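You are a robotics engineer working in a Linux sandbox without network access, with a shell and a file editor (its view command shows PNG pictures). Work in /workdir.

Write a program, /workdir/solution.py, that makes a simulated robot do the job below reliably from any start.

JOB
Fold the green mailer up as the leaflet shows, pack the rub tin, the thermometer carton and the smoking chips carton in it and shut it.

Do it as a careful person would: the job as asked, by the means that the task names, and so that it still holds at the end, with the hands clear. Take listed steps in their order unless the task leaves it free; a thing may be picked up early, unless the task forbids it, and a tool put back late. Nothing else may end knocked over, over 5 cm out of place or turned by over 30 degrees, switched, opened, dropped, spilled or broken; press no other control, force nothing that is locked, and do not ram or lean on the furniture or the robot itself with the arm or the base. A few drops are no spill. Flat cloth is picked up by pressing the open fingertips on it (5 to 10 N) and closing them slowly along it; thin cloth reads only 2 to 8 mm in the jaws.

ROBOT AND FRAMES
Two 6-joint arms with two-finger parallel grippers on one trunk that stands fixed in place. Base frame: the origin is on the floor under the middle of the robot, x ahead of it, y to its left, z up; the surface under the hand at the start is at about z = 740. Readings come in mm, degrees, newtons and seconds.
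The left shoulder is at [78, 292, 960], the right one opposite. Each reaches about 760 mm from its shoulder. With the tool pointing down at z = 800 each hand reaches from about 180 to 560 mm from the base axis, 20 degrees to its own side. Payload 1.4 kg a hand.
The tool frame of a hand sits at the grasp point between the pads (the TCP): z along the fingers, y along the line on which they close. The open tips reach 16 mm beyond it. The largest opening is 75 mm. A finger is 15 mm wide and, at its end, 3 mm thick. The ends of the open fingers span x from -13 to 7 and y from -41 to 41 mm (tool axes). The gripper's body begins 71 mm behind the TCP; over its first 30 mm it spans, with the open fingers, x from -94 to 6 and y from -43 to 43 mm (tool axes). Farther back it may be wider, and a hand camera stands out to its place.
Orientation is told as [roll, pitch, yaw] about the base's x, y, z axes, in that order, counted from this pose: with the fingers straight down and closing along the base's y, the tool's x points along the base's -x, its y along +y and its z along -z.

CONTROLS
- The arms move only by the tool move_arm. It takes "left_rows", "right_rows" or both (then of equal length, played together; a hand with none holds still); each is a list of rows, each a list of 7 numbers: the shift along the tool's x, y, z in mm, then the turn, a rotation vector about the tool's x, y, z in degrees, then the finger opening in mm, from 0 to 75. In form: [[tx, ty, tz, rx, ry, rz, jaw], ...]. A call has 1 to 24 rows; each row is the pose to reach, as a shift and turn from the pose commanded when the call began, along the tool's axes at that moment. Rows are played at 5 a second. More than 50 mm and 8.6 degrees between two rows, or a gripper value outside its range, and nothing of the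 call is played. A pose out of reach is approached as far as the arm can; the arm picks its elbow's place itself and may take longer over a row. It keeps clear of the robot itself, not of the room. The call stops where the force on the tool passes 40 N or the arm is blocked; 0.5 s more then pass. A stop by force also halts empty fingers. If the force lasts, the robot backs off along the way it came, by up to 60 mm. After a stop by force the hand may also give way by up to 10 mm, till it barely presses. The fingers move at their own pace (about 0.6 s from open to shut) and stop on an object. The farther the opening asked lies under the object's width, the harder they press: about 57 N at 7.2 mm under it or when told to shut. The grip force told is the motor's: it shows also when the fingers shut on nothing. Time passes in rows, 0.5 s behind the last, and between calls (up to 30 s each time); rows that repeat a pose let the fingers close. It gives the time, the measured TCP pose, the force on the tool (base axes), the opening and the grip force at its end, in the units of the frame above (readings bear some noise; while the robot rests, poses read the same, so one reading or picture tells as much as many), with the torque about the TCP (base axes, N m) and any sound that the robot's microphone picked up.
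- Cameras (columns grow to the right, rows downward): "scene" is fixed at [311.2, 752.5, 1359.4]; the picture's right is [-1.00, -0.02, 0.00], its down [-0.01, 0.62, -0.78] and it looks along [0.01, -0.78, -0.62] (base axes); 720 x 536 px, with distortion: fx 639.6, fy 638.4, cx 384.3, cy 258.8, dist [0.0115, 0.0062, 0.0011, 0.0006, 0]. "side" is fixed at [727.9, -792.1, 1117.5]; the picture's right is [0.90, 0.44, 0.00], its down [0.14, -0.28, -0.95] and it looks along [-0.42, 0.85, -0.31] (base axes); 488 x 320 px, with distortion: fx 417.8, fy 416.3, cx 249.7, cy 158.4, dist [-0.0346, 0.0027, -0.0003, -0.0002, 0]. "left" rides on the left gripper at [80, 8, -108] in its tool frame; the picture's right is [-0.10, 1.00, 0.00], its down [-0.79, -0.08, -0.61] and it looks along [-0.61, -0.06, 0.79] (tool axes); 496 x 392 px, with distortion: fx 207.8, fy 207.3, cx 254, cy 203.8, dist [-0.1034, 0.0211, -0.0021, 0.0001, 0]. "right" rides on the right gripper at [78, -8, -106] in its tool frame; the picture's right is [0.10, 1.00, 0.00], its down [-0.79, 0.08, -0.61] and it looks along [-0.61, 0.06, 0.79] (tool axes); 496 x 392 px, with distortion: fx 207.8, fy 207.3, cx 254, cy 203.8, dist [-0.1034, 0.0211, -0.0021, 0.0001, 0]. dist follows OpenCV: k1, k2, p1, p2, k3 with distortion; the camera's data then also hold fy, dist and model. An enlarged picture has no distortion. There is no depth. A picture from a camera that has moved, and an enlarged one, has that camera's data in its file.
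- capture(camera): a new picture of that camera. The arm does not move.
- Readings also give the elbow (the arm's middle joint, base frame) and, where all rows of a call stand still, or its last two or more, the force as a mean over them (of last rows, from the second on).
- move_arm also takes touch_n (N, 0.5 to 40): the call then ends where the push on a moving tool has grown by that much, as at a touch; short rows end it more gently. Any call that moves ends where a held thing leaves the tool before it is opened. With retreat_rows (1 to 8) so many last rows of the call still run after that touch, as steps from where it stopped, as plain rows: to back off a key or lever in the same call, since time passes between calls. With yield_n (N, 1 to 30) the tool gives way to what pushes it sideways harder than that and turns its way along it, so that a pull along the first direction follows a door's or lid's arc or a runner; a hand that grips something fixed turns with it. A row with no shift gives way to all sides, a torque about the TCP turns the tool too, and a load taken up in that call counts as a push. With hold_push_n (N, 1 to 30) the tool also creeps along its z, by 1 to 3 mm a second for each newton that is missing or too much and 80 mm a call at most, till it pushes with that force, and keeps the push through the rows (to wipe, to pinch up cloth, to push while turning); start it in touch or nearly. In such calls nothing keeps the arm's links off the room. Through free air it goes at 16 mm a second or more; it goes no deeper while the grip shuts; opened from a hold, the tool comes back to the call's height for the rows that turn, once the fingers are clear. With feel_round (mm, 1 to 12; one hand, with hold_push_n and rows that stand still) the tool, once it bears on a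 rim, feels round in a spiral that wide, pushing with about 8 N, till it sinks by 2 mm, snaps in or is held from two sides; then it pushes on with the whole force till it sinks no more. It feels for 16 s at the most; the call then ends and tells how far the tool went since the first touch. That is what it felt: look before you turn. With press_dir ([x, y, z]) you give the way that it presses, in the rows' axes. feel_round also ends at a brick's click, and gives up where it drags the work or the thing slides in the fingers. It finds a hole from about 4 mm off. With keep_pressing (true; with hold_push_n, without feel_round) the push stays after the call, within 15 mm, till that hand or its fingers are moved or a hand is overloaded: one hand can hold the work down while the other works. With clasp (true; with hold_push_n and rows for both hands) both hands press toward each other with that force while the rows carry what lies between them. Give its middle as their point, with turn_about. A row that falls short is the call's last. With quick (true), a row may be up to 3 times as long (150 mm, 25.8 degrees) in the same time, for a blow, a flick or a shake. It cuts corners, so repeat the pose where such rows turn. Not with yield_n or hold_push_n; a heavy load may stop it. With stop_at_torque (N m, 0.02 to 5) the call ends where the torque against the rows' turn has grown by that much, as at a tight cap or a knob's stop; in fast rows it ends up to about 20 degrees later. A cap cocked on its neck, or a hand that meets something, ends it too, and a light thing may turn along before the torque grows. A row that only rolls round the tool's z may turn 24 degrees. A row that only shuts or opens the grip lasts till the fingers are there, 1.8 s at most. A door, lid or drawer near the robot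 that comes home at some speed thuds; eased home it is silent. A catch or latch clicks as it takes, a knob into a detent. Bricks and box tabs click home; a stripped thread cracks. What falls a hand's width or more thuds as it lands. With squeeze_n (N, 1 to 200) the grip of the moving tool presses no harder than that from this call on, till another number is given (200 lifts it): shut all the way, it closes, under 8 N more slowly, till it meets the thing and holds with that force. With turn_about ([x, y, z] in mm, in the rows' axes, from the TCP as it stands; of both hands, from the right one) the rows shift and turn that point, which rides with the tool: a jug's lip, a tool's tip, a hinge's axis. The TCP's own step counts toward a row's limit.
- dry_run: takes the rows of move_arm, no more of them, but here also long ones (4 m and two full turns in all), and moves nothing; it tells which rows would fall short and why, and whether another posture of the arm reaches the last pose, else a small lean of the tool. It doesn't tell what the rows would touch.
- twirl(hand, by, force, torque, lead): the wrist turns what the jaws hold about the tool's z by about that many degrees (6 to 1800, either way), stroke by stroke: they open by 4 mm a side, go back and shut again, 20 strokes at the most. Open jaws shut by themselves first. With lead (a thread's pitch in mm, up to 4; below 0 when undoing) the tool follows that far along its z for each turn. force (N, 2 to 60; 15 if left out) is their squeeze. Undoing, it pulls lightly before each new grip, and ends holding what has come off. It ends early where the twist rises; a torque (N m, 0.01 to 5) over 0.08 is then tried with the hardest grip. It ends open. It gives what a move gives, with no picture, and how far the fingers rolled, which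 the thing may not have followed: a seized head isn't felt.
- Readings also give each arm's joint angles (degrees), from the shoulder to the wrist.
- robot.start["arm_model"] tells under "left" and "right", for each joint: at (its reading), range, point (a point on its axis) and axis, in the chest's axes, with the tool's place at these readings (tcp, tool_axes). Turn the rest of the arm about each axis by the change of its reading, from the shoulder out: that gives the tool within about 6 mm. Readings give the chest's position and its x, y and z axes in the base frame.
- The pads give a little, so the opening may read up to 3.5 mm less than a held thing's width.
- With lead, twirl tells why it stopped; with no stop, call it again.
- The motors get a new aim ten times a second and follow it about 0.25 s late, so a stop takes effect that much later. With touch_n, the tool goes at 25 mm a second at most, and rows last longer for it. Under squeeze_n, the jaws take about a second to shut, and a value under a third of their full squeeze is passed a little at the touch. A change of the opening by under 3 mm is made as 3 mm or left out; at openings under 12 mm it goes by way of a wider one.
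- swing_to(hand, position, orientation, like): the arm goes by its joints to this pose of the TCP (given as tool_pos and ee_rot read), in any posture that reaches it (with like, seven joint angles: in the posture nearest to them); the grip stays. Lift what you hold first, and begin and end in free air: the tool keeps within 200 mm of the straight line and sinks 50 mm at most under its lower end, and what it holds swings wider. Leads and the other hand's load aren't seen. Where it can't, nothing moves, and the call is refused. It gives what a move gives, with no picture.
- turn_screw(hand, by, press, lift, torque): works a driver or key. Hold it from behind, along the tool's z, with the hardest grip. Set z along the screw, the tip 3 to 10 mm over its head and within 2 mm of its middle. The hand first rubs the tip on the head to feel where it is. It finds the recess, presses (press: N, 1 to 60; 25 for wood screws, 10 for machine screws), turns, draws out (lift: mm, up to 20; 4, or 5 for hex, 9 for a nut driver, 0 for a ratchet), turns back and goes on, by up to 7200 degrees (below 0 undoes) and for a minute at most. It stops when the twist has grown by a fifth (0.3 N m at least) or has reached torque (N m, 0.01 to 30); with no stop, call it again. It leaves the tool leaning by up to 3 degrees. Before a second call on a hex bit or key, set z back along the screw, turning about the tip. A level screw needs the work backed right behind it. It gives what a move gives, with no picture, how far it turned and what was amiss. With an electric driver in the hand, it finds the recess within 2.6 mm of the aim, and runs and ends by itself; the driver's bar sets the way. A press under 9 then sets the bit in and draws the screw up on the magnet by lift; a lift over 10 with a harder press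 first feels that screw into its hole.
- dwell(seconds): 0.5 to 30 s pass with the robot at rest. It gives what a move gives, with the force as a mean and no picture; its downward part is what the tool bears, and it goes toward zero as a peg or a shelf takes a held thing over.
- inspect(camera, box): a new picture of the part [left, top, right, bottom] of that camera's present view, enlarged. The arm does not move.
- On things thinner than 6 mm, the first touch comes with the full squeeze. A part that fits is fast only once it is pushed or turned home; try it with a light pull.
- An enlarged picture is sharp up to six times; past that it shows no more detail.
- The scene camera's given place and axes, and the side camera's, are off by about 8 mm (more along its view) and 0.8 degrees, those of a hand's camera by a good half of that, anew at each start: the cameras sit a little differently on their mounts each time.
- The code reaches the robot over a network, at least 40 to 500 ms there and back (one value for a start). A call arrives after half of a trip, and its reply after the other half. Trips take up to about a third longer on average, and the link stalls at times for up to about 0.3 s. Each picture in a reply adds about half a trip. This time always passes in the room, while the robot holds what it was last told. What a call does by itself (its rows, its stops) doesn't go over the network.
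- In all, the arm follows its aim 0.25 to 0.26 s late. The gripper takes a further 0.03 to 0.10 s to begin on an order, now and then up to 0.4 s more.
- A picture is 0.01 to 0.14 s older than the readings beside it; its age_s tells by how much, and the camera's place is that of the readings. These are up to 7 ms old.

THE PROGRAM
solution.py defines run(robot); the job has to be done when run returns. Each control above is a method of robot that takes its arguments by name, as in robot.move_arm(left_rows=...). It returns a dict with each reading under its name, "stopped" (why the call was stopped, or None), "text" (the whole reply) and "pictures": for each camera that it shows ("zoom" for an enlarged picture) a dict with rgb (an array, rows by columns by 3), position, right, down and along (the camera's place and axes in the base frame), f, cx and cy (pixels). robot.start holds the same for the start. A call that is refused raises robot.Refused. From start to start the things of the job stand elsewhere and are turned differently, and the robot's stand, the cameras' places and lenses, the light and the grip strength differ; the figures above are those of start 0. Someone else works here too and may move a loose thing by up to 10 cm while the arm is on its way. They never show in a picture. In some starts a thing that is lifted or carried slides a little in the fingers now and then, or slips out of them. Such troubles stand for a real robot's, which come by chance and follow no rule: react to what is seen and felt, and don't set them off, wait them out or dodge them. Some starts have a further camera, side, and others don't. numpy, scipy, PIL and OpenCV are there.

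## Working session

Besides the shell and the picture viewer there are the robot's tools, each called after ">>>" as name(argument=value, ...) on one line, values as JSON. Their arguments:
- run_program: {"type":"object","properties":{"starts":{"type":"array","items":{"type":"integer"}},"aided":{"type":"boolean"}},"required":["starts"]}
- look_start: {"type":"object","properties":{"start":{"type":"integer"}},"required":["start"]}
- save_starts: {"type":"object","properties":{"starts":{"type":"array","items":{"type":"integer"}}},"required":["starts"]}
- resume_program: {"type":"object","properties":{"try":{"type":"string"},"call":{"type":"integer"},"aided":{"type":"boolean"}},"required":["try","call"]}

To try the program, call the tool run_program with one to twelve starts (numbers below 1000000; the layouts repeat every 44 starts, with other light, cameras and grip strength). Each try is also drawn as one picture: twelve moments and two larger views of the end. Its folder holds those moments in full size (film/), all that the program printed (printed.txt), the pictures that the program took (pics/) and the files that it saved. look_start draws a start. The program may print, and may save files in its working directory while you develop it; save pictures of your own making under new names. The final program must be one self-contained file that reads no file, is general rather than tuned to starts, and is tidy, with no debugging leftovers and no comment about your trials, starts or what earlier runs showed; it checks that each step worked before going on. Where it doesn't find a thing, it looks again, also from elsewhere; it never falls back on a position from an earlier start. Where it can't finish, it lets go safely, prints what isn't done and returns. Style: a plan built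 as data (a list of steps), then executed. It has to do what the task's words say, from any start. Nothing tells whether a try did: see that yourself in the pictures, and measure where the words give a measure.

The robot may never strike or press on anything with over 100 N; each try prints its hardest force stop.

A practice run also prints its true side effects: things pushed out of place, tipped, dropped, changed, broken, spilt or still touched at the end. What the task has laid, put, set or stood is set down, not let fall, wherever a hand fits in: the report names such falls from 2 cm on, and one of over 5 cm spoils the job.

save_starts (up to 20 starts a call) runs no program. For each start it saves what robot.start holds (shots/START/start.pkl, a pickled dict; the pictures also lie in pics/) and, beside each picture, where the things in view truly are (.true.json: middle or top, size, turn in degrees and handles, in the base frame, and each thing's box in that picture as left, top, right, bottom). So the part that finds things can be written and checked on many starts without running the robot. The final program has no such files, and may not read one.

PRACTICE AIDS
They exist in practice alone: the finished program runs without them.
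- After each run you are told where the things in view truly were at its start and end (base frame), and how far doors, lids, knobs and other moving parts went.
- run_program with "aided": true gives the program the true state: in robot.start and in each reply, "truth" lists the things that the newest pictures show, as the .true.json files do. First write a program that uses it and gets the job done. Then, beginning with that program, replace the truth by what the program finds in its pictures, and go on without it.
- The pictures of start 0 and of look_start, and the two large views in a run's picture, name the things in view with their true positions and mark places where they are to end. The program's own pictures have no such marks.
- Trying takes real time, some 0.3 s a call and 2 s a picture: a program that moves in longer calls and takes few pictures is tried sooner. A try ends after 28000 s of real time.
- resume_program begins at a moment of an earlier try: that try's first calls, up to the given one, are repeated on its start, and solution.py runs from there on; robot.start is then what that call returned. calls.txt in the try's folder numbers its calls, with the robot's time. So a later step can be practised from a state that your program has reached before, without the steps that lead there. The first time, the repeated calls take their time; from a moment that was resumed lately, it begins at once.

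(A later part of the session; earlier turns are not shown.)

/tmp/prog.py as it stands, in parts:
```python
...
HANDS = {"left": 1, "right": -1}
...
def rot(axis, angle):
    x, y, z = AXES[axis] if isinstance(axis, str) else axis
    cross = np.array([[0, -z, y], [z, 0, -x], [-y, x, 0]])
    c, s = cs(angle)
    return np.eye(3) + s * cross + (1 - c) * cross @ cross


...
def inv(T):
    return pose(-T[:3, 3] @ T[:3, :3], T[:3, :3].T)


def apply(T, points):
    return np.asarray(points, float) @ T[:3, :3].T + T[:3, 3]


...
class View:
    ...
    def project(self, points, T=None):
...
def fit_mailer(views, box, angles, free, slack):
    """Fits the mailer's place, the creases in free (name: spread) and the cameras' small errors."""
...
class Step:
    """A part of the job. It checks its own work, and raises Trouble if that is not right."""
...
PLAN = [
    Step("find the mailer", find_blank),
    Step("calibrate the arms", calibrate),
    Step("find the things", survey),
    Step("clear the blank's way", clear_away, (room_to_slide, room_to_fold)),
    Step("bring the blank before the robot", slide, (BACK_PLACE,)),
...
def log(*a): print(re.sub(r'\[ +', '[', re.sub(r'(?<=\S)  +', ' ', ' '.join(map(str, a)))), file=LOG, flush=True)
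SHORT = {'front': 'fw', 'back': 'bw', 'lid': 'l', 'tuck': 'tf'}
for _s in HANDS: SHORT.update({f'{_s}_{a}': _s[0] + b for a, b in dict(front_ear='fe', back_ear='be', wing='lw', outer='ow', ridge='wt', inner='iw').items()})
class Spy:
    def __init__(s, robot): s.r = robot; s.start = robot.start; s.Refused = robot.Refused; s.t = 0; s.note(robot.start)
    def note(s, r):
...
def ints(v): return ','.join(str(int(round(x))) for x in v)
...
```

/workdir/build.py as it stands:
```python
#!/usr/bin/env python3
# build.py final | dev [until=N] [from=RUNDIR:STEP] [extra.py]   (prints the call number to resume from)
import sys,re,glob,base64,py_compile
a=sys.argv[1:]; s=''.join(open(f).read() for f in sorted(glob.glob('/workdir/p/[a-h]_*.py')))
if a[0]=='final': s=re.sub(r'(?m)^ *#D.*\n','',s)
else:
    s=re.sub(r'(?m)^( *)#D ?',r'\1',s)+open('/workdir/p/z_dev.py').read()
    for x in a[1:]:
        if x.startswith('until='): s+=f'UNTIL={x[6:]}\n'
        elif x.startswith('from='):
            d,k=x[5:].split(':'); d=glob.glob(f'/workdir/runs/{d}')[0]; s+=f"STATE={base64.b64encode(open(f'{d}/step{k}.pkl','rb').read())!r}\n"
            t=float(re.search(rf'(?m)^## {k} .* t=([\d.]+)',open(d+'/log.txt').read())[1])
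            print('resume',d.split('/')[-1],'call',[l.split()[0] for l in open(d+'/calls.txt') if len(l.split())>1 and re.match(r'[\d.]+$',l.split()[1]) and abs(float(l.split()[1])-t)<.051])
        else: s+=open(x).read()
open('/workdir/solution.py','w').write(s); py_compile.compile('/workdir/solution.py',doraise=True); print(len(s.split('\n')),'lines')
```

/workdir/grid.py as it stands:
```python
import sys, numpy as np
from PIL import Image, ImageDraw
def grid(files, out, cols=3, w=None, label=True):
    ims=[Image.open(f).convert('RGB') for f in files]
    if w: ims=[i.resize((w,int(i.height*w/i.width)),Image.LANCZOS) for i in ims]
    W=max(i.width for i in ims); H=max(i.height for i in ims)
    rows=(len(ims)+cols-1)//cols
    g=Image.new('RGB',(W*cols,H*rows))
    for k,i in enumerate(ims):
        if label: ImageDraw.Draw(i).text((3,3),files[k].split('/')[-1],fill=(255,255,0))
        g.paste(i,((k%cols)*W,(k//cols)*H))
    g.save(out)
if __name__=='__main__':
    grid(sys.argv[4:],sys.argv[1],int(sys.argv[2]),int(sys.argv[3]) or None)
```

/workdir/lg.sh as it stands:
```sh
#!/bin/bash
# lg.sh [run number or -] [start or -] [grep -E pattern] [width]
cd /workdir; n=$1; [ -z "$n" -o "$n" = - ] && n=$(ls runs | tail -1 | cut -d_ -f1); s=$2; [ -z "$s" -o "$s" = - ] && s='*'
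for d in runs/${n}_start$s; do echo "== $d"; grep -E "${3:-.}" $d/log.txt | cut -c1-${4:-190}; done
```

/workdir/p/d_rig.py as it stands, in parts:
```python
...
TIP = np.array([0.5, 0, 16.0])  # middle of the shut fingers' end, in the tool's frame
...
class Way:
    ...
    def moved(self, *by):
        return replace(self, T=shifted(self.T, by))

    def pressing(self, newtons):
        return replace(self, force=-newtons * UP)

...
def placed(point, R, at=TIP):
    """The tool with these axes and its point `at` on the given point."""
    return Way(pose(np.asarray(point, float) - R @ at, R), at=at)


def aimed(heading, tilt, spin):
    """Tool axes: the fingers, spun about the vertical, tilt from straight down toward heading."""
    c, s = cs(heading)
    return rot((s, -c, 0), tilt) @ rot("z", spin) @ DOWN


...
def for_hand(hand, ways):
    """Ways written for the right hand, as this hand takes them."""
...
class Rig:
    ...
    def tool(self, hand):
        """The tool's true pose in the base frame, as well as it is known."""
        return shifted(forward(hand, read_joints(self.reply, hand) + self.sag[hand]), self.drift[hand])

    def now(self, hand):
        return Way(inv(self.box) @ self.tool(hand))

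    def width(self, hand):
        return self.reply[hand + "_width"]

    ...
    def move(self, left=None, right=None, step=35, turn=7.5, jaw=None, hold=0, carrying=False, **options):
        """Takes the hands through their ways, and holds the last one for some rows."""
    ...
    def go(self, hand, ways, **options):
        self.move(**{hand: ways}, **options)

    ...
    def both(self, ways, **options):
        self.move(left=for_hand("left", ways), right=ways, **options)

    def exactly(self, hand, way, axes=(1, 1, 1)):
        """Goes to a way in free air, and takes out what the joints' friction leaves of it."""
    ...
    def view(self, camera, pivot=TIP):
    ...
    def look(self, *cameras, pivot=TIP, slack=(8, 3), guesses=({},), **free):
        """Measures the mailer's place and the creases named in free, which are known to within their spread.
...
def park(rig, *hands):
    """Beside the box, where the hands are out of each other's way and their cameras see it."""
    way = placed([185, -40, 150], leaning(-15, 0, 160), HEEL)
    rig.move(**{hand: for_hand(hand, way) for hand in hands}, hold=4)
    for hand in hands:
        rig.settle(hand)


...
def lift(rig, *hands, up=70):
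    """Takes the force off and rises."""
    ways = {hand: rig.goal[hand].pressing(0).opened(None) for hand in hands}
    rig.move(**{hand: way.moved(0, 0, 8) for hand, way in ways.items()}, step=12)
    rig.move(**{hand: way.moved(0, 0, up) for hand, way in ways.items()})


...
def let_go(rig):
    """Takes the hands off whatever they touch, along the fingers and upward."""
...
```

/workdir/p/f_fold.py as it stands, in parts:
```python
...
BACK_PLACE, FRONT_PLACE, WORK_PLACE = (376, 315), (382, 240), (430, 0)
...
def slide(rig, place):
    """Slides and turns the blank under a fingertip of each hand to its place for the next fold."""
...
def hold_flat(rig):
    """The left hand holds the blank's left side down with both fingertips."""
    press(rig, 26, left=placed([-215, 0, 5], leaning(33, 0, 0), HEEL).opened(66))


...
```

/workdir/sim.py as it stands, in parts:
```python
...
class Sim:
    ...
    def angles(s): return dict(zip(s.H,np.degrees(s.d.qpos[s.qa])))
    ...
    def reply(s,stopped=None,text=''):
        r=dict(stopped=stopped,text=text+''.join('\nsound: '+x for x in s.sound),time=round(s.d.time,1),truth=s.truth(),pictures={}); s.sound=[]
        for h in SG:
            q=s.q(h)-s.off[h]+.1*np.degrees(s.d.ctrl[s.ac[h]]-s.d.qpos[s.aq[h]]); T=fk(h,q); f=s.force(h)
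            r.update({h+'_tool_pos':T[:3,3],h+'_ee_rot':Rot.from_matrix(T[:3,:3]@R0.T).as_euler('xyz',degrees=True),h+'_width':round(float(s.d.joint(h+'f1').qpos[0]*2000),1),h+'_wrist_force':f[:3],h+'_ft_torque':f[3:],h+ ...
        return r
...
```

```bash
cd /workdir && stat -c '%y %n' runs/050_start0/{step15.pkl,log.txt} | cut -c12-19,36-
cat > x2.py <<'EOF'
def every(): return '{' + ' '.join(f'{n}={TRUTH[n]:.1f}' for n in TRUTH if n in ('bw','rbe','rlw')) + '}'
def tr(rig,label,hand='right',pic=False):
    w = rig.goal[hand]; T=rig.now(hand).T; F = np.array(rig.reply.get(hand + '_mean force', rig.reply[hand + '_wrist_force'])) @ rig.box[:3, :3]
    h=rig.width(hand)/2; M=np.array(rig.reply[hand+'_ft_torque'])@rig.box[:3,:3]
    s=f"in {apply(T,[.5,h,16])} out {apply(T,[.5,-h,16])} tilt {np.degrees(np.arcsin(T[1,2])):.1f},{np.degrees(np.arcsin(T[0,2])):.1f} F {ints(F)} M {M[0]:.2f} w{rig.width(hand):.1f}"
    if pic:
        v=rig.view(hand); f=fit_mailer([v],rig.box,{'back':TRUTH['bw'],'right_back_ear':TRUTH['rbe']},{},(.01,.01)); v.slack=(6,4); f=fit_mailer([v],rig.box,{'back':TRUTH['bw'],'right_back_ear':TRUTH['rbe']},{},(.01,.01))
        V=inv(rig.box)@f.camera_moves[0]@rig.tool(hand); s+=f" | cam {f.matched} in {apply(V,[.5,h,16])} out {apply(V,[.5,-h,16])} tilt {np.degrees(np.arcsin(V[1,2])):.1f}"
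        px=rig.view('scene').project(apply(rig.box,[108,85,15])); rig.robot.inspect(camera='scene',box=[int(px[0]-55),int(px[1]-35),int(px[0]+55),int(px[1]+35)])
    log(label, s, every())
def pinch_x(rig):
    park(rig, *HANDS); rig.look(*HANDS, back=6, lid=2); hold_flat(rig); s=1
    outer, inner = np.array([0.5, -37.5 * s, 16]), np.array([0.5, 39 * s, 16])
    def over(height): return placed([108, 122.5 * s, height], aimed(90 * s, -3, 180), outer)
    def rolled(tilt, newtons=30): return placed([108, 46.2 * s, 5.5], aimed(90 * s, tilt, 180), inner).pressing(newtons)
    rig.go("right", [over(70), over(14)], jaw=75, hold=3)
    rig.look("right", pivot=outer, slack=(10, 3), back=2); tr(rig,'over',pic=True)
    rig.exactly("right", over(8), axes=(1, 1, 0)); tr(rig,'exact',pic=True)
    for n in (0,4,12): rig.go("right", replace(rolled(-3, n), at=TIP), step=4, hold=2); tr(rig,f'press {n}',pic=n>0)
    level = np.degrees(np.arcsin(s * rig.now("right").T[1, 2]))
    rig.go("right", rolled(level), step=10, hold=3); tr(rig,'30',pic=True)
    for tilts, jaw, squeeze in (((0, 0, 0), 50, 4), ((1, 2, 3, 4, 5), 50, 4), ((5, 5, 7, 9), 46, 8), ((12,15), 42, 9), ((18,21,24), 42, 9)):
        rig.go("right", [rolled(level + t) for t in tilts], jaw=jaw, squeeze_n=squeeze, hold=3); tr(rig,f't{tilts[-1]}',pic=True)
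PLAN[6] = Step('x', pinch_x, (), 1)
EOF
./build.py dev until=6 from=048_start23:6 x2.py
```

```text
14:25:50 runs/050_start0/step15.pkl
14:27:54 runs/050_start0/log.txt
resume 048_start23 call ['184']
2143 lines
```

>>> resume_program(try="048_start23", call=184, aided=true)

```text
start 23: the program ran to its end; ended at 347 s after 48 calls; force stops 0; side effects: gift mailer right side is still touched; gift mailer left inner is still touched; picture: runs/051_start23/film.png
truly, at the start (base frame, mm): green mailer middle [471.0, -160.0, 741.0], turned 88.0 degrees; rub tin middle [510.0, 183.0, 748.0], turned -180.0 degrees; green mailer inside top [467.0, -160.0, 743.0], turned 88.0 degrees; thermometer carton middle [344.0, -421.0, 748.0], turned 145.0 degrees; smoking chips carton middle [377.0, 250.0, 748.0], turned -25.0 degrees; green mailer back wall middle [384.0, -158.0, 741.0], turned to -0.0 degrees (shut 90.0, open 0.0); green mailer lid middle [299.0, -155.0, 741.0], turned to -0.0 degrees (shut 90.0, open 0.0); green mailer left lid wing middle [296.0, -263.0, 741.0], turned to 0.0 degrees (shut 90.0, open 0.0); green mailer left back ear middle [382.0, -270.0, 741.0], turned to 0.0 degrees (shut 90.0, open 0.0); green mailer tuck flap middle [217.0, -152.0, 741.0], turned to -0.0 degrees (shut 90.0, open 0.0); green mailer right lid wing middle [303.0, -47.0, 741.0], turned to 0.0 degrees (shut 90.0, open 0.0); green mailer right back ear middle [389.0, -45.0, 741.0], turned to 0.0 degrees (shut 90.0, open 0.0); green mailer left outer wall middle [467.0, -289.0, 741.0], turned to -0.0 degrees (shut 90.0, open 0.0); green mailer right inner wall middle [478.0, 45.0, 741.0], turned to -0.0 degrees (shut 90.0, open 0.0); green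 mailer right wall top middle [477.0, 7.0, 741.0], turned to -0.0 degrees (shut 90.0, open 0.0); green mailer left wall top middle [466.0, -328.0, 741.0], turned to -0.0 degrees (shut 90.0, open 0.0)
truly, at the end (base frame, mm): green mailer middle [362.0, -7.0, 742.0], turned -88.0 degrees; rub tin middle [469.0, 394.0, 748.0], turned 179.0 degrees; green mailer inside top [366.0, -7.0, 743.0], turned -88.0 degrees; thermometer carton middle [344.0, -421.0, 748.0], turned 145.0 degrees; smoking chips carton middle [366.0, 372.0, 748.0], turned -91.0 degrees; green mailer left inner wall middle [354.0, 198.0, 741.0], turned to 0.2 degrees (shut 90.0, open 0.0); green mailer right back ear middle [453.0, -116.0, 742.0], turned to 0.2 degrees (shut 90.0, open 0.0); green mailer left wall top middle [355.0, 160.0, 741.0], turned to -0.1 degrees (shut 90.0, open 0.0); green mailer right outer wall middle [368.0, -136.0, 741.0], turned to 0.0 degrees (shut 90.0, open 0.0); green mailer left outer wall middle [357.0, 122.0, 742.0], turned to -0.1 degrees (shut 90.0, open 0.0); green mailer right wall top middle [370.0, -175.0, 741.0], turned to 0.1 degrees (shut 90.0, open 0.0); green mailer right lid wing middle [538.0, -108.0, 742.0], turned to 0.0 degrees (shut 90.0, open 0.0); green mailer back wall middle [449.0, -4.0, 742.0], turned to 0.5 degrees (shut 90.0, open 0.0); green mailer right inner wall middle [371.0, -213.0, 742.0], turned to -0.0 degrees (shut 90.0, open 0.0); green mailer left front ear middle [272.0, 102.0, 742.0], turned to 0.0 degrees (shut 90.0, open 0.0); green mailer left back ear middle [443.0, 109.0, 742.0], turned to -0.0 degrees (shut 90.0, open 0.0)
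truly, parts that move: green mailer back wall turns from 90 (shut) to 0 (open) degrees: -0 at the start, -0 to 2.9 on the way, 0.5 at the end; green mailer lid turns from 90 (shut) to 0 (open) degrees: -0 at the start, -0 to -0 on the way, 0 at the end; green mailer left lid wing turns from 90 (shut) to 0 (open) degrees: 0 at the start, 0 to 0.1 on the way, 0 at the end; green mailer left back ear turns from 90 (shut) to 0 (open) degrees: 0 at the start, 0 to 0 on the way, -0 at the end; green mailer tuck flap turns from 90 (shut) to 0 (open) degrees: -0 at the start, -0 to -0 on the way, 0 at the end; green mailer right lid wing turns from 90 (shut) to 0 (open) degrees: 0 at the start, 0 to 0 on the way, 0 at the end; green mailer right back ear turns from 90 (shut) to 0 (open) degrees: 0 at the start, 0 to 4.6 on the way, 0.2 at the end; green mailer left outer wall turns from 90 (shut) to 0 (open) degrees: -0 at the start, -0.1 to -0 on the way, -0.1 at the end
```

```bash
cd /workdir; ./lg.sh 051 23 . 220; ls runs/051_start23/pics | grep zoom.png | tr '\n' ' '; python3 grid.py /tmp/o.png 3 520 $(ls runs/051_start23/pics/*zoom.png | tail -9)
```

```text
== runs/051_start23
## 6 x t=277.0 {x=362 y=-7 yaw=-88 the=344,-421,748,145,0 smo=366,372,748,-91,0 rub=469,394,748,179,0}
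  look lr 946/67 e 0,4,1 d 0,1,2 0,-1,2 bw=0 l=-1 {}
  look r 283/53 e 0,5,2 d 0,0,-3 bw=1 {}
over in [107.4 47.8 17. ] out [108.2 122.9 13.4] tilt -2.8,-0.6 F 0,0,1 M -0.08 w75.2 | cam 284 in [107.4 47.3 15.5] out [108.3 122.4 11.9] tilt -2.7 {rbe=0.0 rlw=0.0 bw=-0.0}
exact in [107.9 47.4 14.3] out [108.7 122.5 10.3] tilt -3.0,-0.3 F 2,-4,1 M -0.05 w75.2 | cam 284 in [107.7 46.8 12.8] out [108.5 121.9 9. ] tilt -3.0 {rbe=0.0 rlw=0.0 bw=-0.0}
press 0 in [107.6 48.2 9. ] out [108.3 123.3 5.2] tilt -2.9,-0.4 F 1,-3,1 M -0.02 w75.2 {rbe=0.0 rlw=0.0 bw=-0.0}
press 4 in [107.3 47.8 7.3] out [107.6 122.5 3.3] tilt -3.1,-0.3 F 2,-4,4 M 0.16 w74.8 | cam 310 in [107.7 47.7 5.7] out [108.1 122.4 1.8] tilt -2.9 {rbe=0.0 rlw=0.0 bw=-0.0}
press 12 in [107.5 47.4 6.1] out [107.9 122.1 2.1] tilt -3.1,-0.3 F 1,-2,13 M 0.54 w74.8 | cam 309 in [107.7 47.7 5.4] out [108.1 122.4 1.8] tilt -2.8 {rbe=0.0 rlw=0.0 bw=-0.0}
30 in [108.6 48. 3.7] out [109.3 122.4 0.4] tilt -2.5,0.8 F 0,-3,30 M 0.21 w74.4 | cam 319 in [107.5 48. 4.6] out [108. 122.4 1.9] tilt -2.1 {rbe=0.0 rlw=0.0 bw=0.0}
t0 in [108.7 48.9 3.4] out [109.4 121.2 0.1] tilt -2.6,0.9 F 1,-4,30 M -0.20 w72.4 | cam 325 in [107.5 48.4 4.6] out [108.2 120.7 1.9] tilt -2.1 {rbe=0.0 rlw=0.0 bw=0.0}
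t5 in [107.6 46.1 2.8] out [107.9 117.7 4. ] tilt 1.0,-0.6 F -1,2,29 M -1.04 w71.6 | cam 211 in [109.4 48.2 7.7] out [109.8 119.7 11.5] tilt 3.0 {rbe=4.6 rlw=0.0 bw=2.9}
t9 in [111. 46. 0.7] out [111.4 93.1 2.7] tilt 2.5,0.4 F -1,1,30 M -0.43 w47.2 | cam 338 in [107.7 48.1 5.1] out [108.1 95.2 8.1] tilt 3.7 {rbe=0.2 rlw=0.0 bw=0.5}
t15 in [110.8 45.5 1. ] out [111.3 85.9 6.4] tilt 7.6,0.0 F -2,0,30 M -0.49 w40.8 | cam 326 in [107.6 48. 5.2] out [108. 88.3 11.4] tilt 8.8 {rbe=0.2 rlw=0.0 bw=0.5}
t24 in [112.7 43.1 -1.7] out [113. 82.2 9.7] tilt 16.2,0.6 F -1,0,29 M -0.45 w40.8 | cam 310 in [107.6 47.5 5.3] out [108. 86.3 17.8] tilt 17.9 {rbe=0.2 rlw=0.0 bw=0.5}
## 7 slide the blank on t=344.3 {}
END 344.3 {x=362 y=-7 yaw=-88}
229_zoom.png 233_zoom.png 238_zoom.png 242_zoom.png 246_zoom.png 250_zoom.png 254_zoom.png 258_zoom.png 262_zoom.png 266_zoom.png 
```

View /tmp/o.png

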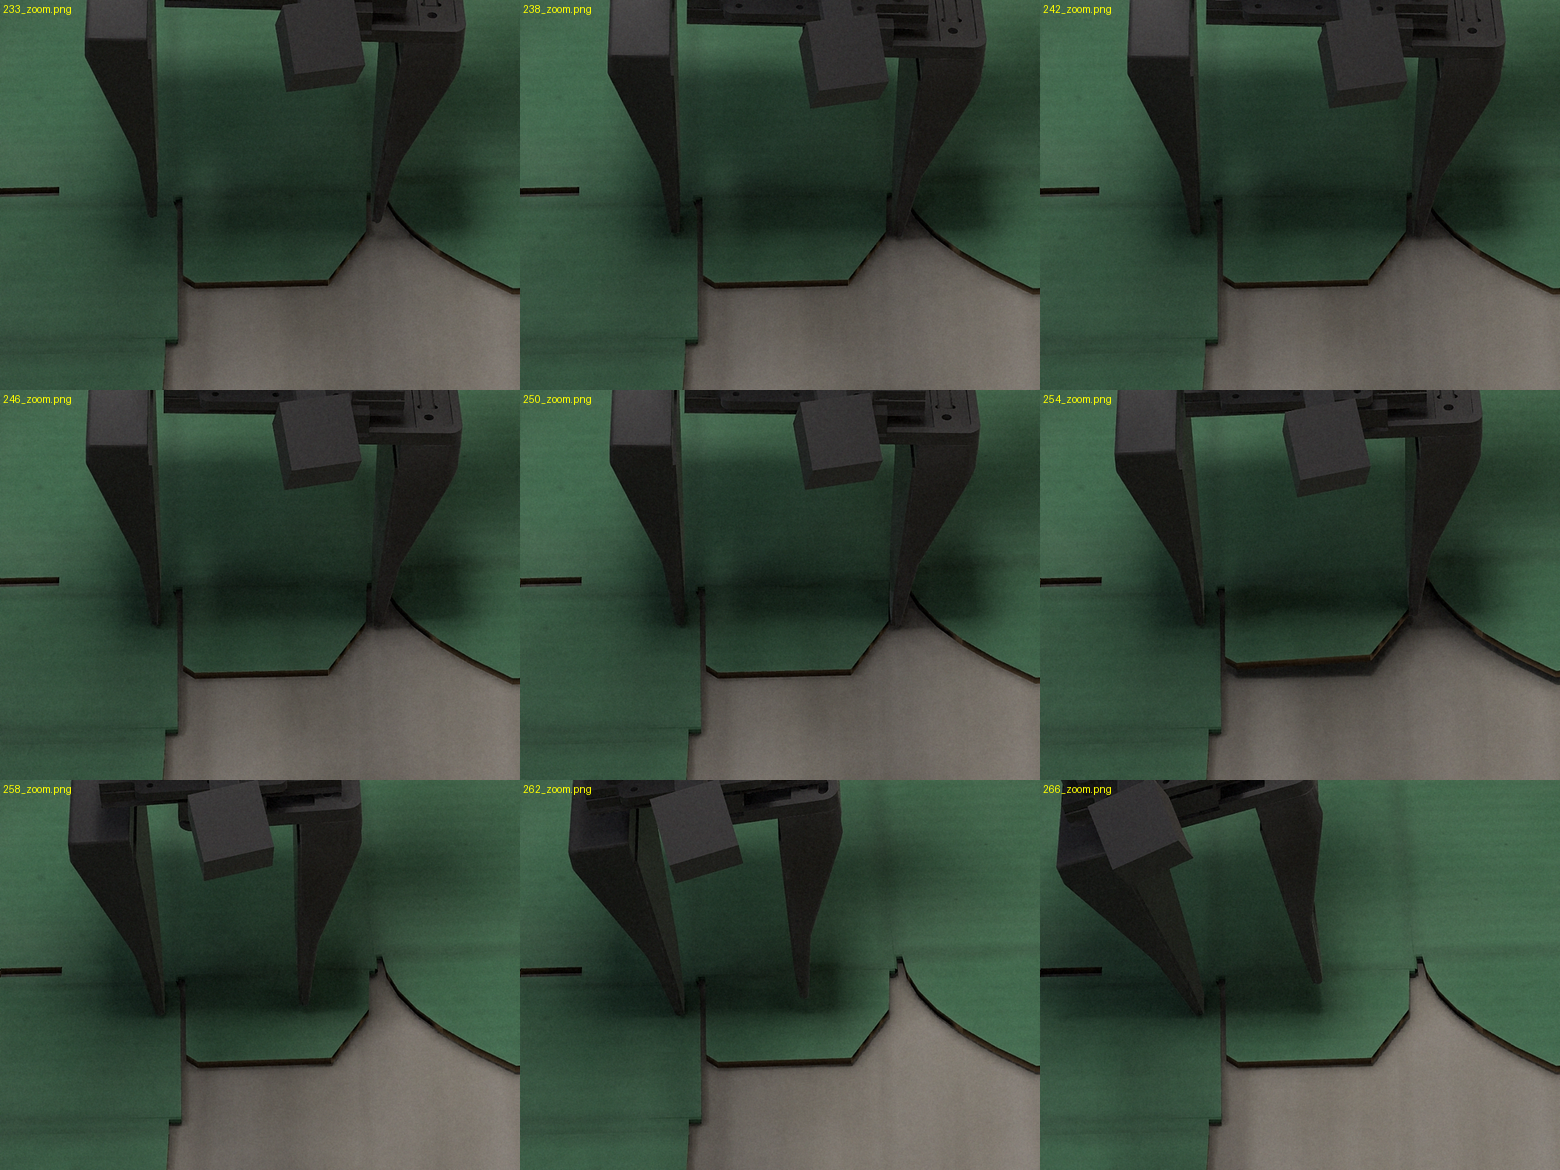

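```bash
cd /workdir && cat > x2.py <<'EOF'
def pinch_v(rig, s=1, sq=(4,4,4), X=108, spin=0, mid=0., N=30, side=0, fast=False):
    outer, inner = np.array([0.5, -37.5 * s, 16]), np.array([0.5, 39 * s, 16])
    def R(t): return rot('z',spin*s)@aimed(90 * s, t, 180)@rot('y',side)
    def over(height): return placed([X, 122.5 * s, height], R(-3), outer)
    P=apply(over(0).T,inner)*[1,1,0]+[0,0,5.5]
    def rolled(tilt, newtons=N): return placed(P, R(tilt), inner).pressing(newtons)
    rig.go("right", [over(14)], jaw=75, hold=3)
    rig.exactly("right", over(8), axes=(1, 1, 0))
    rig.go("right", [replace(rolled(-3, newtons), at=TIP) for newtons in (0, 4, 12)], step=4, hold=1)
    level = np.degrees(np.arcsin(s * rig.now("right").T[1, 2]))
    w=rolled(level); w=replace(w,at=inner+(outer-inner)*mid)
    rig.go("right", w, step=10, hold=2)
    rig.go("right", [w]*3, jaw=50, squeeze_n=sq[0], hold=1); o=[f'{rig.width("right"):.1f}']
    st=(((1,2,3,4,5),sq[1]),((7,9,11),sq[2]),((13,15,17),sq[2]))
    if fast: st=(((2,4,7,10,13,17),sq[2]),)
    for tilts,q in st:
        rig.go("right", [rolled(level + t) for t in tilts], jaw=50, squeeze_n=q, hold=1); o.append(f"{rig.width('right'):.1f}/{TRUTH['bw']:.0f}/{TRUTH['rbe']:.0f}")
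        if rig.width('right')<62: break
    rig.go("right", rolled(level + tilts[-1], 6), jaw=75, hold=1)
    rig.go("right", [rolled(level+tilts[-1], 0).moved(0,0,10), over(25)], step=15, hold=3)
    rig.angles['back']=TRUTH['bw']
    return ' '.join(o)+f" -> {TRUTH['bw']:.1f}"
VARS=[dict(sq=(4,4,4)),dict(sq=(8,8,8)),dict(sq=(6,6,6),spin=-4.3),dict(sq=(6,6,6),spin=-8),dict(sq=(8,8,8),mid=.2),dict(sq=(6,6,6),fast=True),dict(sq=(6,6,6),X=103),dict(sq=(6,6,6),side=6),dict(sq=(6,6,6),side=-6),dict(sq=(3,3,3)),dict(sq=(13,13,13),mid=.2)]
def pinch_x(rig):
    park(rig, *HANDS); rig.look(*HANDS, back=6, lid=2); hold_flat(rig)
    outer=np.array([0.5, -37.5, 16])
    rig.go("right", [placed([108, 122.5, h], aimed(90, -3, 180), outer) for h in (70,14)], jaw=75, hold=3)
    for v in VARS:
        global seen; k=seen; seen=lambda *a: 0
        rig.look("right", pivot=outer, slack=(10, 3), back=2); seen=k
        log(v, pinch_v(rig, **v))
    lift(rig,'left')
PLAN[6] = Step('x', pinch_x, (), 1)
EOF
./build.py dev until=6 from=048_start23:6 x2.py
```

```text
resume 048_start23 call ['184']
2152 lines
```

>>> resume_program(try="048_start23", call=184, aided=true)

```text
start 23: the program ran to its end; ended at 599 s after 136 calls; force stops 0; side effects: none; picture: runs/052_start23/film.png
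truly, at the start (base frame, mm): green mailer middle [471.0, -160.0, 741.0], turned 88.0 degrees; rub tin middle [510.0, 183.0, 748.0], turned -180.0 degrees; green mailer inside top [467.0, -160.0, 743.0], turned 88.0 degrees; thermometer carton middle [344.0, -421.0, 748.0], turned 145.0 degrees; smoking chips carton middle [377.0, 250.0, 748.0], turned -25.0 degrees; green mailer back wall middle [384.0, -158.0, 741.0], turned to -0.0 degrees (shut 90.0, open 0.0); green mailer lid middle [299.0, -155.0, 741.0], turned to -0.0 degrees (shut 90.0, open 0.0); green mailer left lid wing middle [296.0, -263.0, 741.0], turned to 0.0 degrees (shut 90.0, open 0.0); green mailer left back ear middle [382.0, -270.0, 741.0], turned to 0.0 degrees (shut 90.0, open 0.0); green mailer tuck flap middle [217.0, -152.0, 741.0], turned to -0.0 degrees (shut 90.0, open 0.0); green mailer right lid wing middle [303.0, -47.0, 741.0], turned to 0.0 degrees (shut 90.0, open 0.0); green mailer right back ear middle [389.0, -45.0, 741.0], turned to 0.0 degrees (shut 90.0, open 0.0); green mailer left outer wall middle [467.0, -289.0, 741.0], turned to -0.0 degrees (shut 90.0, open 0.0); green mailer right inner wall middle [478.0, 45.0, 741.0], turned to -0.0 degrees (shut 90.0, open 0.0); green mailer right wall top middle [477.0, 7.0, 741.0], turned to -0.0 degrees (shut 90.0, open 0.0); green mailer left wall top middle [466.0, -328.0, 741.0], turned to -0.0 degrees (shut 90.0, open 0.0)
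truly, at the end (base frame, mm): green mailer middle [368.0, -8.0, 742.0], turned -86.0 degrees; rub tin middle [469.0, 394.0, 748.0], turned 179.0 degrees; green mailer inside top [372.0, -7.0, 743.0], turned -86.0 degrees; thermometer carton middle [344.0, -421.0, 748.0], turned 145.0 degrees; smoking chips carton middle [366.0, 372.0, 748.0], turned -91.0 degrees; green mailer right back ear middle [461.0, -114.0, 744.0], turned to 7.3 degrees (shut 90.0, open 0.0); green mailer left inner wall middle [355.0, 198.0, 741.0], turned to 0.2 degrees (shut 90.0, open 0.0); green mailer right outer wall middle [376.0, -136.0, 742.0], turned to 0.0 degrees (shut 90.0, open 0.0); green mailer left wall top middle [357.0, 160.0, 742.0], turned to -0.2 degrees (shut 90.0, open 0.0); green mailer right lid wing middle [546.0, -104.0, 742.0], turned to 0.0 degrees (shut 90.0, open 0.0); green mailer right wall top middle [379.0, -175.0, 742.0], turned to 0.2 degrees (shut 90.0, open 0.0); green mailer back wall middle [455.0, -2.0, 742.0], turned to 0.1 degrees (shut 90.0, open 0.0); green mailer left outer wall middle [360.0, 121.0, 742.0], turned to -0.0 degrees (shut 90.0, open 0.0); green mailer right inner wall middle [381.0, -213.0, 742.0], turned to 0.0 degrees (shut 90.0, open 0.0); green mailer lid middle [540.0, 4.0, 742.0], turned to -0.1 degrees (shut 90.0, open 0.0); green mailer left back ear middle [446.0, 111.0, 742.0], turned to -0.0 degrees (shut 90.0, open 0.0)
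truly, parts that move: green mailer back wall turns from 90 (shut) to 0 (open) degrees: -0 at the start, -0 to 12.6 on the way, 0.1 at the end; green mailer lid turns from 90 (shut) to 0 (open) degrees: -0 at the start, -0.1 to 0.3 on the way, -0.1 at the end; green mailer left lid wing turns from 90 (shut) to 0 (open) degrees: 0 at the start, 0 to 0 on the way, 0 at the end; green mailer left back ear turns from 90 (shut) to 0 (open) degrees: 0 at the start, 0 to 0 on the way, -0 at the end; green mailer tuck flap turns from 90 (shut) to 0 (open) degrees: -0 at the start, -0 to -0 on the way, -0 at the end; green mailer right lid wing turns from 90 (shut) to 0 (open) degrees: 0 at the start, 0 to 0 on the way, 0 at the end; green mailer right back ear turns from 90 (shut) to 0 (open) degrees: 0 at the start, 0 to 24.7 on the way, 7.3 at the end; green mailer left outer wall turns from 90 (shut) to 0 (open) degrees: -0 at the start, -0.1 to -0 on the way, -0 at the end
```

```bash
cd /workdir; ./lg.sh - 23 . 220
```

```text
== runs/052_start23
## 6 x t=277.0 {x=362 y=-7 yaw=-88 the=344,-421,748,145,0 smo=366,372,748,-91,0 rub=469,394,748,179,0}
  look lr 944/70 e 0,4,1 d 0,1,2 0,-1,2 bw=0 l=-1 {}
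{'sq': (4, 4, 4)} 72.0 71.2/3/4 49.2/1/0 -> 0.6
{'sq': (8, 8, 8)} 68.8 68.4/4/4 68.4/8/12 49.2/0/0 -> 0.0
{'sq': (6, 6, 6), 'spin': -4.3} 72.0 71.6/2/5 71.6/6/10 53.6/0/2 -> 0.0
{'sq': (6, 6, 6), 'spin': -8} 72.8 71.2/2/8 71.2/5/16 71.2/8/25 -> 0.0
{'sq': (8, 8, 8), 'mid': 0.2} 72.4 71.2/3/11 70.8/7/20 48.8/0/8 -> 0.3
{'sq': (6, 6, 6), 'fast': True} 72.4 48.8/0/7 -> 0.0
{'sq': (6, 6, 6), 'X': 103} 72.0 70.8/3/10 54.8/0/8 -> 0.5
{'sq': (6, 6, 6), 'side': 6} 72.4 70.0/3/8 70.0/7/19 51.2/0/7 -> 0.0
{'sq': (6, 6, 6), 'side': -6} 72.4 71.6/3/10 71.6/7/21 56.4/1/8 -> 0.6
{'sq': (3, 3, 3)} 72.0 69.6/4/10 69.6/8/19 50.8/0/7 -> 0.0
{'sq': (13, 13, 13), 'mid': 0.2} 70.4 70.0/3/10 70.0/8/17 69.6/13/23 -> 0.1
## 7 slide the blank on t=599.3 {x=368 yaw=-86 rbe=7}
END 599.3 {x=368 y=-8 yaw=-86 rbe=7}
```

```bash
cd /workdir && python3 - <<'EOF'
s=open('x2.py').read()
s=s.replace("fast=False):","fast=False, full=False):").replace("    for tilts,q in st:","    if full: st+=(((20,23,26,29,32,35),sq[2]),((38,41,44,47,51),sq[2]))\n    for tilts,q in st:")
s=s.replace("""{TRUTH['rbe']:.0f}")""","""{TRUTH['rbe']:.0f}/{apply(rig.now('right').T,[.5,rig.width('right')/2,16])[1]:.0f}")""")
i=s.index('VARS='); j=s.index('\n',i)
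s=s[:i]+"VARS=[dict(sq=(14,)*3,mid=.2),dict(sq=(14,)*3),dict(sq=(18,)*3,mid=.15),dict(sq=(11,)*3,mid=.15),dict(sq=(24,)*3,mid=.1,N=33),dict(sq=(14,)*3,mid=.15,X=104),dict(sq=(8,14,14),mid=.15),dict(sq=(15,)*3,mid=.15,X=106,full=True)]"+s[j:]
open('x2.py','w').write(s)
EOF
./build.py dev until=6 from=048_start23:6 x2.py
```

```text
resume 048_start23 call ['184']
2153 lines
```

>>> resume_program(try="048_start23", call=184, aided=true)

```text
start 23: the program ran to its end; ended at 430 s after 69 calls; force stops 0; side effects: none; picture: runs/053_start23/film.png
truly, at the start (base frame, mm): green mailer middle [471.0, -160.0, 741.0], turned 88.0 degrees; rub tin middle [510.0, 183.0, 748.0], turned -180.0 degrees; green mailer inside top [467.0, -160.0, 743.0], turned 88.0 degrees; thermometer carton middle [344.0, -421.0, 748.0], turned 145.0 degrees; smoking chips carton middle [377.0, 250.0, 748.0], turned -25.0 degrees; green mailer back wall middle [384.0, -158.0, 741.0], turned to -0.0 degrees (shut 90.0, open 0.0); green mailer lid middle [299.0, -155.0, 741.0], turned to -0.0 degrees (shut 90.0, open 0.0); green mailer left lid wing middle [296.0, -263.0, 741.0], turned to 0.0 degrees (shut 90.0, open 0.0); green mailer left back ear middle [382.0, -270.0, 741.0], turned to 0.0 degrees (shut 90.0, open 0.0); green mailer tuck flap middle [217.0, -152.0, 741.0], turned to -0.0 degrees (shut 90.0, open 0.0); green mailer right lid wing middle [303.0, -47.0, 741.0], turned to 0.0 degrees (shut 90.0, open 0.0); green mailer right back ear middle [389.0, -45.0, 741.0], turned to 0.0 degrees (shut 90.0, open 0.0); green mailer left outer wall middle [467.0, -289.0, 741.0], turned to -0.0 degrees (shut 90.0, open 0.0); green mailer right inner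 wall middle [478.0, 45.0, 741.0], turned to -0.0 degrees (shut 90.0, open 0.0); green mailer right wall top middle [477.0, 7.0, 741.0], turned to -0.0 degrees (shut 90.0, open 0.0); green mailer left wall top middle [466.0, -328.0, 741.0], turned to -0.0 degrees (shut 90.0, open 0.0)
truly, at the end (base frame, mm): green mailer middle [364.0, -8.0, 742.0], turned -88.0 degrees; rub tin middle [469.0, 394.0, 748.0], turned 179.0 degrees; green mailer inside top [368.0, -8.0, 743.0], turned -88.0 degrees; thermometer carton middle [344.0, -421.0, 748.0], turned 145.0 degrees; smoking chips carton middle [366.0, 372.0, 748.0], turned -91.0 degrees; green mailer right back ear middle [453.0, -118.0, 743.0], turned to 3.3 degrees (shut 90.0, open 0.0); green mailer left inner wall middle [357.0, 197.0, 742.0], turned to 0.1 degrees (shut 90.0, open 0.0); green mailer left wall top middle [358.0, 159.0, 742.0], turned to -0.2 degrees (shut 90.0, open 0.0); green mailer right lid wing middle [539.0, -110.0, 742.0], turned to 0.0 degrees (shut 90.0, open 0.0); green mailer right outer wall middle [368.0, -137.0, 742.0], turned to -0.0 degrees (shut 90.0, open 0.0); green mailer back wall middle [451.0, -5.0, 742.0], turned to -0.0 degrees (shut 90.0, open 0.0); green mailer right wall top middle [370.0, -176.0, 742.0], turned to 0.2 degrees (shut 90.0, open 0.0); green mailer left outer wall middle [359.0, 120.0, 742.0], turned to 0.0 degrees (shut 90.0, open 0.0); green mailer lid middle [536.0, -2.0, 742.0], turned to 0.3 degrees (shut 90.0, open 0.0); green mailer right inner wall middle [371.0, -214.0, 742.0], turned to 0.0 degrees (shut 90.0, open 0.0); green mailer left front ear middle [274.0, 101.0, 742.0], turned to 0.0 degrees (shut 90.0, open 0.0)
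truly, parts that move: green mailer back wall turns from 90 (shut) to 0 (open) degrees: -0 at the start, -0 to 8 on the way, -0 at the end; green mailer lid turns from 90 (shut) to 0 (open) degrees: -0 at the start, -0 to 0.3 on the way, 0.3 at the end; green mailer left lid wing turns from 90 (shut) to 0 (open) degrees: 0 at the start, 0 to 0 on the way, 0 at the end; green mailer left back ear turns from 90 (shut) to 0 (open) degrees: 0 at the start, 0 to 0 on the way, 0 at the end; green mailer tuck flap turns from 90 (shut) to 0 (open) degrees: -0 at the start, -0 to -0 on the way, -0 at the end; green mailer right lid wing turns from 90 (shut) to 0 (open) degrees: 0 at the start, 0 to 0 on the way, 0 at the end; green mailer right back ear turns from 90 (shut) to 0 (open) degrees: 0 at the start, 0 to 15.4 on the way, 3.3 at the end; green mailer left outer wall turns from 90 (shut) to 0 (open) degrees: -0 at the start, -0.1 to -0 on the way, 0 at the end
```

```bash
cd /workdir; ./lg.sh - 23 . 220
```

```text
== runs/053_start23
## 6 x t=277.0 {x=362 y=-7 yaw=-88 the=344,-421,748,145,0 smo=366,372,748,-91,0 rub=469,394,748,179,0}
  look lr 944/70 e 0,4,1 d 0,1,2 0,-1,2 bw=0 l=-1 {}
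{'sq': (14, 14, 14), 'mid': 0.2} 69.6 69.6/4/4/48 54.4/0/0/48 -> 0.1
{'sq': (14, 14, 14)} 70.4 70.0/3/4/47 70.0/7/12/45 50.8/0/1/44 -> 0.0
{'sq': (18, 18, 18), 'mid': 0.15} 67.2 66.8/3/6/50 66.8/8/13/49 49.2/0/3/49 -> 0.0
{'sq': (11, 11, 11), 'mid': 0.15} 70.0 68.8/3/7/47 68.8/8/15/46 50.0/0/3/45 -> 0.0
  STOP stopped in row 8 (right hand): the arm was blocked (hand on something outside); the commanded pose is now the measured one
  TROUBLE stopped in row 8 (right hand): the arm was blocked (hand on something outside); the commanded pose is now the measured one {rbe=3}
FAILED x {x=364 y=-8 yaw=-88 rbe=3}
```

```bash
cd /workdir && python3 - <<'EOF'
s=open('x2.py').read()
i=s.index('VARS='); j=s.index('\n',i)
s=s[:i]+"VARS=[dict(sq=(11,)*3,mid=.2,X=100,N=26),dict(sq=(11,)*3,mid=.2,X=100,spin=4,N=26),dict(sq=(8,)*3,mid=.15,X=100,spin=4,N=22),dict(sq=(11,)*3,mid=.2,X=104,spin=6,N=26),dict(sq=(11,)*3,mid=.2,X=98,N=26),dict(sq=(11,)*3,mid=.2,X=102,spin=4,side=-5,N=26),dict(sq=(11,)*3,mid=.2,X=102,spin=4,side=5,N=26),dict(sq=(11,)*3,mid=.2,X=100,spin=3,N=26,full=True)]"+s[j:]
s=s.replace("[X, 122.5 * s, height]","[X, 123 * s, height]")
open('x2.py','w').write(s)
EOF
./build.py dev until=6 from=048_start23:6 x2.py
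```

```text
resume 048_start23 call ['184']
2153 lines
```

>>> resume_program(try="048_start23", call=184, aided=true)

```text
start 23: the program ran to its end; ended at 504 s after 101 calls; force stops 0; side effects: none; picture: runs/054_start23/film.png
truly, at the start (base frame, mm): green mailer middle [471.0, -160.0, 741.0], turned 88.0 degrees; rub tin middle [510.0, 183.0, 748.0], turned -180.0 degrees; green mailer inside top [467.0, -160.0, 743.0], turned 88.0 degrees; thermometer carton middle [344.0, -421.0, 748.0], turned 145.0 degrees; smoking chips carton middle [377.0, 250.0, 748.0], turned -25.0 degrees; green mailer back wall middle [384.0, -158.0, 741.0], turned to -0.0 degrees (shut 90.0, open 0.0); green mailer lid middle [299.0, -155.0, 741.0], turned to -0.0 degrees (shut 90.0, open 0.0); green mailer left lid wing middle [296.0, -263.0, 741.0], turned to 0.0 degrees (shut 90.0, open 0.0); green mailer left back ear middle [382.0, -270.0, 741.0], turned to 0.0 degrees (shut 90.0, open 0.0); green mailer tuck flap middle [217.0, -152.0, 741.0], turned to -0.0 degrees (shut 90.0, open 0.0); green mailer right lid wing middle [303.0, -47.0, 741.0], turned to 0.0 degrees (shut 90.0, open 0.0); green mailer right back ear middle [389.0, -45.0, 741.0], turned to 0.0 degrees (shut 90.0, open 0.0); green mailer left outer wall middle [467.0, -289.0, 741.0], turned to -0.0 degrees (shut 90.0, open 0.0); green mailer right inner wall middle [478.0, 45.0, 741.0], turned to -0.0 degrees (shut 90.0, open 0.0); green mailer right wall top middle [477.0, 7.0, 741.0], turned to -0.0 degrees (shut 90.0, open 0.0); green mailer left wall top middle [466.0, -328.0, 741.0], turned to -0.0 degrees (shut 90.0, open 0.0)
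truly, at the end (base frame, mm): green mailer middle [366.0, -8.0, 742.0], turned -87.0 degrees; rub tin middle [469.0, 394.0, 748.0], turned 179.0 degrees; green mailer inside top [370.0, -8.0, 743.0], turned -87.0 degrees; thermometer carton middle [344.0, -421.0, 748.0], turned 145.0 degrees; smoking chips carton middle [366.0, 372.0, 748.0], turned -91.0 degrees; green mailer right back ear middle [458.0, -116.0, 742.0], turned to 1.1 degrees (shut 90.0, open 0.0); green mailer left inner wall middle [355.0, 197.0, 741.0], turned to 0.2 degrees (shut 90.0, open 0.0); green mailer left wall top middle [357.0, 159.0, 742.0], turned to -0.3 degrees (shut 90.0, open 0.0); green mailer right lid wing middle [544.0, -106.0, 742.0], turned to 0.0 degrees (shut 90.0, open 0.0); green mailer right outer wall middle [373.0, -137.0, 742.0], turned to 0.0 degrees (shut 90.0, open 0.0); green mailer back wall middle [453.0, -3.0, 742.0], turned to 0.0 degrees (shut 90.0, open 0.0); green mailer right wall top middle [376.0, -176.0, 742.0], turned to 0.2 degrees (shut 90.0, open 0.0); green mailer left outer wall middle [359.0, 121.0, 742.0], turned to 0.0 degrees (shut 90.0, open 0.0); green mailer lid middle [538.0, 2.0, 742.0], turned to 0.2 degrees (shut 90.0, open 0.0); green mailer right inner wall middle [378.0, -214.0, 742.0], turned to -0.0 degrees (shut 90.0, open 0.0); green mailer left front ear middle [274.0, 100.0, 742.0], turned to 0.0 degrees (shut 90.0, open 0.0)
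truly, parts that move: green mailer back wall turns from 90 (shut) to 0 (open) degrees: -0 at the start, -0 to 9.2 on the way, 0 at the end; green mailer lid turns from 90 (shut) to 0 (open) degrees: -0 at the start, -11.2 to 0.4 on the way, 0.2 at the end; green mailer left lid wing turns from 90 (shut) to 0 (open) degrees: 0 at the start, 0 to 0 on the way, 0 at the end; green mailer left back ear turns from 90 (shut) to 0 (open) degrees: 0 at the start, 0 to 0 on the way, 0 at the end; green mailer tuck flap turns from 90 (shut) to 0 (open) degrees: -0 at the start, -0 to -0 on the way, -0 at the end; green mailer right lid wing turns from 90 (shut) to 0 (open) degrees: 0 at the start, 0 to 0 on the way, 0 at the end; green mailer right back ear turns from 90 (shut) to 0 (open) degrees: 0 at the start, -0.1 to 2.7 on the way, 1.1 at the end; green mailer left outer wall turns from 90 (shut) to 0 (open) degrees: -0 at the start, -0.1 to -0 on the way, 0 at the end
```

```bash
cd /workdir; ./lg.sh - 23 sq 220
```

```text
== runs/054_start23
{'sq': (11, 11, 11), 'mid': 0.2, 'X': 100, 'N': 26} 68.4 68.4/4/0/49 54.0/0/1/49 -> 0.0
{'sq': (11, 11, 11), 'mid': 0.2, 'X': 100, 'spin': 4, 'N': 26} 66.4 66.4/4/0/51 51.6/0/1/51 -> 0.1
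{'sq': (8, 8, 8), 'mid': 0.15, 'X': 100, 'spin': 4, 'N': 22} 69.6 68.4/4/1/51 51.2/0/1/51 -> 0.4
{'sq': (11, 11, 11), 'mid': 0.2, 'X': 104, 'spin': 6, 'N': 26} 65.6 65.6/4/1/52 50.4/0/1/53 -> 0.0
{'sq': (11, 11, 11), 'mid': 0.2, 'X': 98, 'N': 26} 69.6 69.2/4/1/49 68.8/9/3/48 50.8/0/1/48 -> 0.0
{'sq': (11, 11, 11), 'mid': 0.2, 'X': 102, 'spin': 4, 'side': -5, 'N': 26} 64.4 51.2/0/-0/55 -> 0.1
{'sq': (11, 11, 11), 'mid': 0.2, 'X': 102, 'spin': 4, 'side': 5, 'N': 26} 66.4 66.4/4/1/52 51.6/0/1/52 -> 0.1
{'sq': (11, 11, 11), 'mid': 0.2, 'X': 100, 'spin': 3, 'N': 26, 'full': True} 68.0 67.6/4/1/50 52.8/0/1/51 -> 0.0
```

```bash
cd /workdir
cat > x2.py <<'EOF'
def pinch2(rig, s=1, sq=8, X=110, side=-8, mid=.1, N=28, regrip=0, top=17):
    outer, inner = np.array([6.5, -37.5 * s, 16]), np.array([6.5, 39 * s, 16])
    def R(t): return aimed(90 * s, t, 180)@rot('y',side)
    def over(height): return placed([X, 122.5 * s, height], R(-3), outer)
    def rolled(tilt, newtons=N, mid=0): return replace(placed([X,46.2*s,5.5], R(tilt), inner).pressing(newtons),at=inner+(outer-inner)*mid)
    o=[]; name='bw' if s>0 else 'fw'; e='be' if s>0 else 'fe'
    def note(l): o.append(f"{l}:{rig.width('left'):.0f},{rig.width('right'):.0f}/{TRUTH[name]:.0f}/{TRUTH['l'+e]:.0f},{TRUTH['r'+e]:.0f}")
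    rig.both([over(70), over(14)], jaw=75, hold=3)
    rig.look(*HANDS, pivot=outer, slack=(10, 3), **{'back' if s>0 else 'front':2})
    for h in HANDS: rig.exactly(h, for_hand(h,over(8)), axes=(1, 1, 0))
    rig.both([rolled(-3, n, .5) for n in (0, 4, 12)], step=4, hold=1)
    tilt={h:np.degrees(np.arcsin(s * rig.now(h).T[1, 2]/np.cos(np.radians(side)))) for h in HANDS}; level=dict(tilt)
    def roll(hands,by,**k):
        rig.move(**{h:for_hand(h,[rolled(tilt[h]+t) for t in by]) for h in hands},hold=1,**k)
        for h in hands: tilt[h]+=by[-1]
    def close(hands):
        rig.move(**{h:for_hand(h,rolled(level[h],N,mid)) for h in hands},step=10,hold=2)
        rig.move(**{h:rig.goal[h] for h in hands},jaw=45,squeeze_n=sq,hold=3); tilt.update({h:level[h] for h in hands})
    close(HANDS); note('c')
    roll(HANDS,(2,4,6)); note(6)
    if regrip:
        for h in HANDS:
            rig.go(h,rig.goal[h],jaw=75,hold=2); note('open'); close([h]); note('re'); roll([h],(1,2)); note(2)
    for a in range(6,top,9):
        roll(HANDS,(3,6,9)); note(a+9)
        if max(map(rig.width,HANDS))<60: break
    rig.move(**{h:for_hand(h,rolled(tilt[h],6)) for h in HANDS},jaw=75,hold=1)
    rig.move(**{h:for_hand(h,rolled(tilt[h]-4,0).moved(5,-12*s,25)) for h in HANDS},step=15,hold=3)
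    return ' '.join(o)+f" -> {TRUTH[name]:.1f}"
VARS=[dict(top=15,sq=5),dict(top=15),dict(top=15,regrip=1),dict(top=51),dict(s=-1,top=15,sq=5),dict(s=-1,top=33)]
def pinch_x(rig):
    park(rig, *HANDS); rig.look(*HANDS, back=6, lid=2)
    for v in VARS:
        if v.get('s')==-1 and 'front' not in rig.angles: rig.angles['back']=TRUTH['bw']; park(rig,*HANDS); slide(rig,FRONT_PLACE); park(rig,*HANDS)
        try: log(v, pinch2(rig, **v))
        except Trouble as e: log(v,e); let_go(rig)
    park(rig,*HANDS)
PLAN[6] = Step('x', pinch_x, (), 1)
EOF
./build.py dev until=6 from=048_start23:6 x2.py
```

```text
resume 048_start23 call ['184']
2157 lines
```

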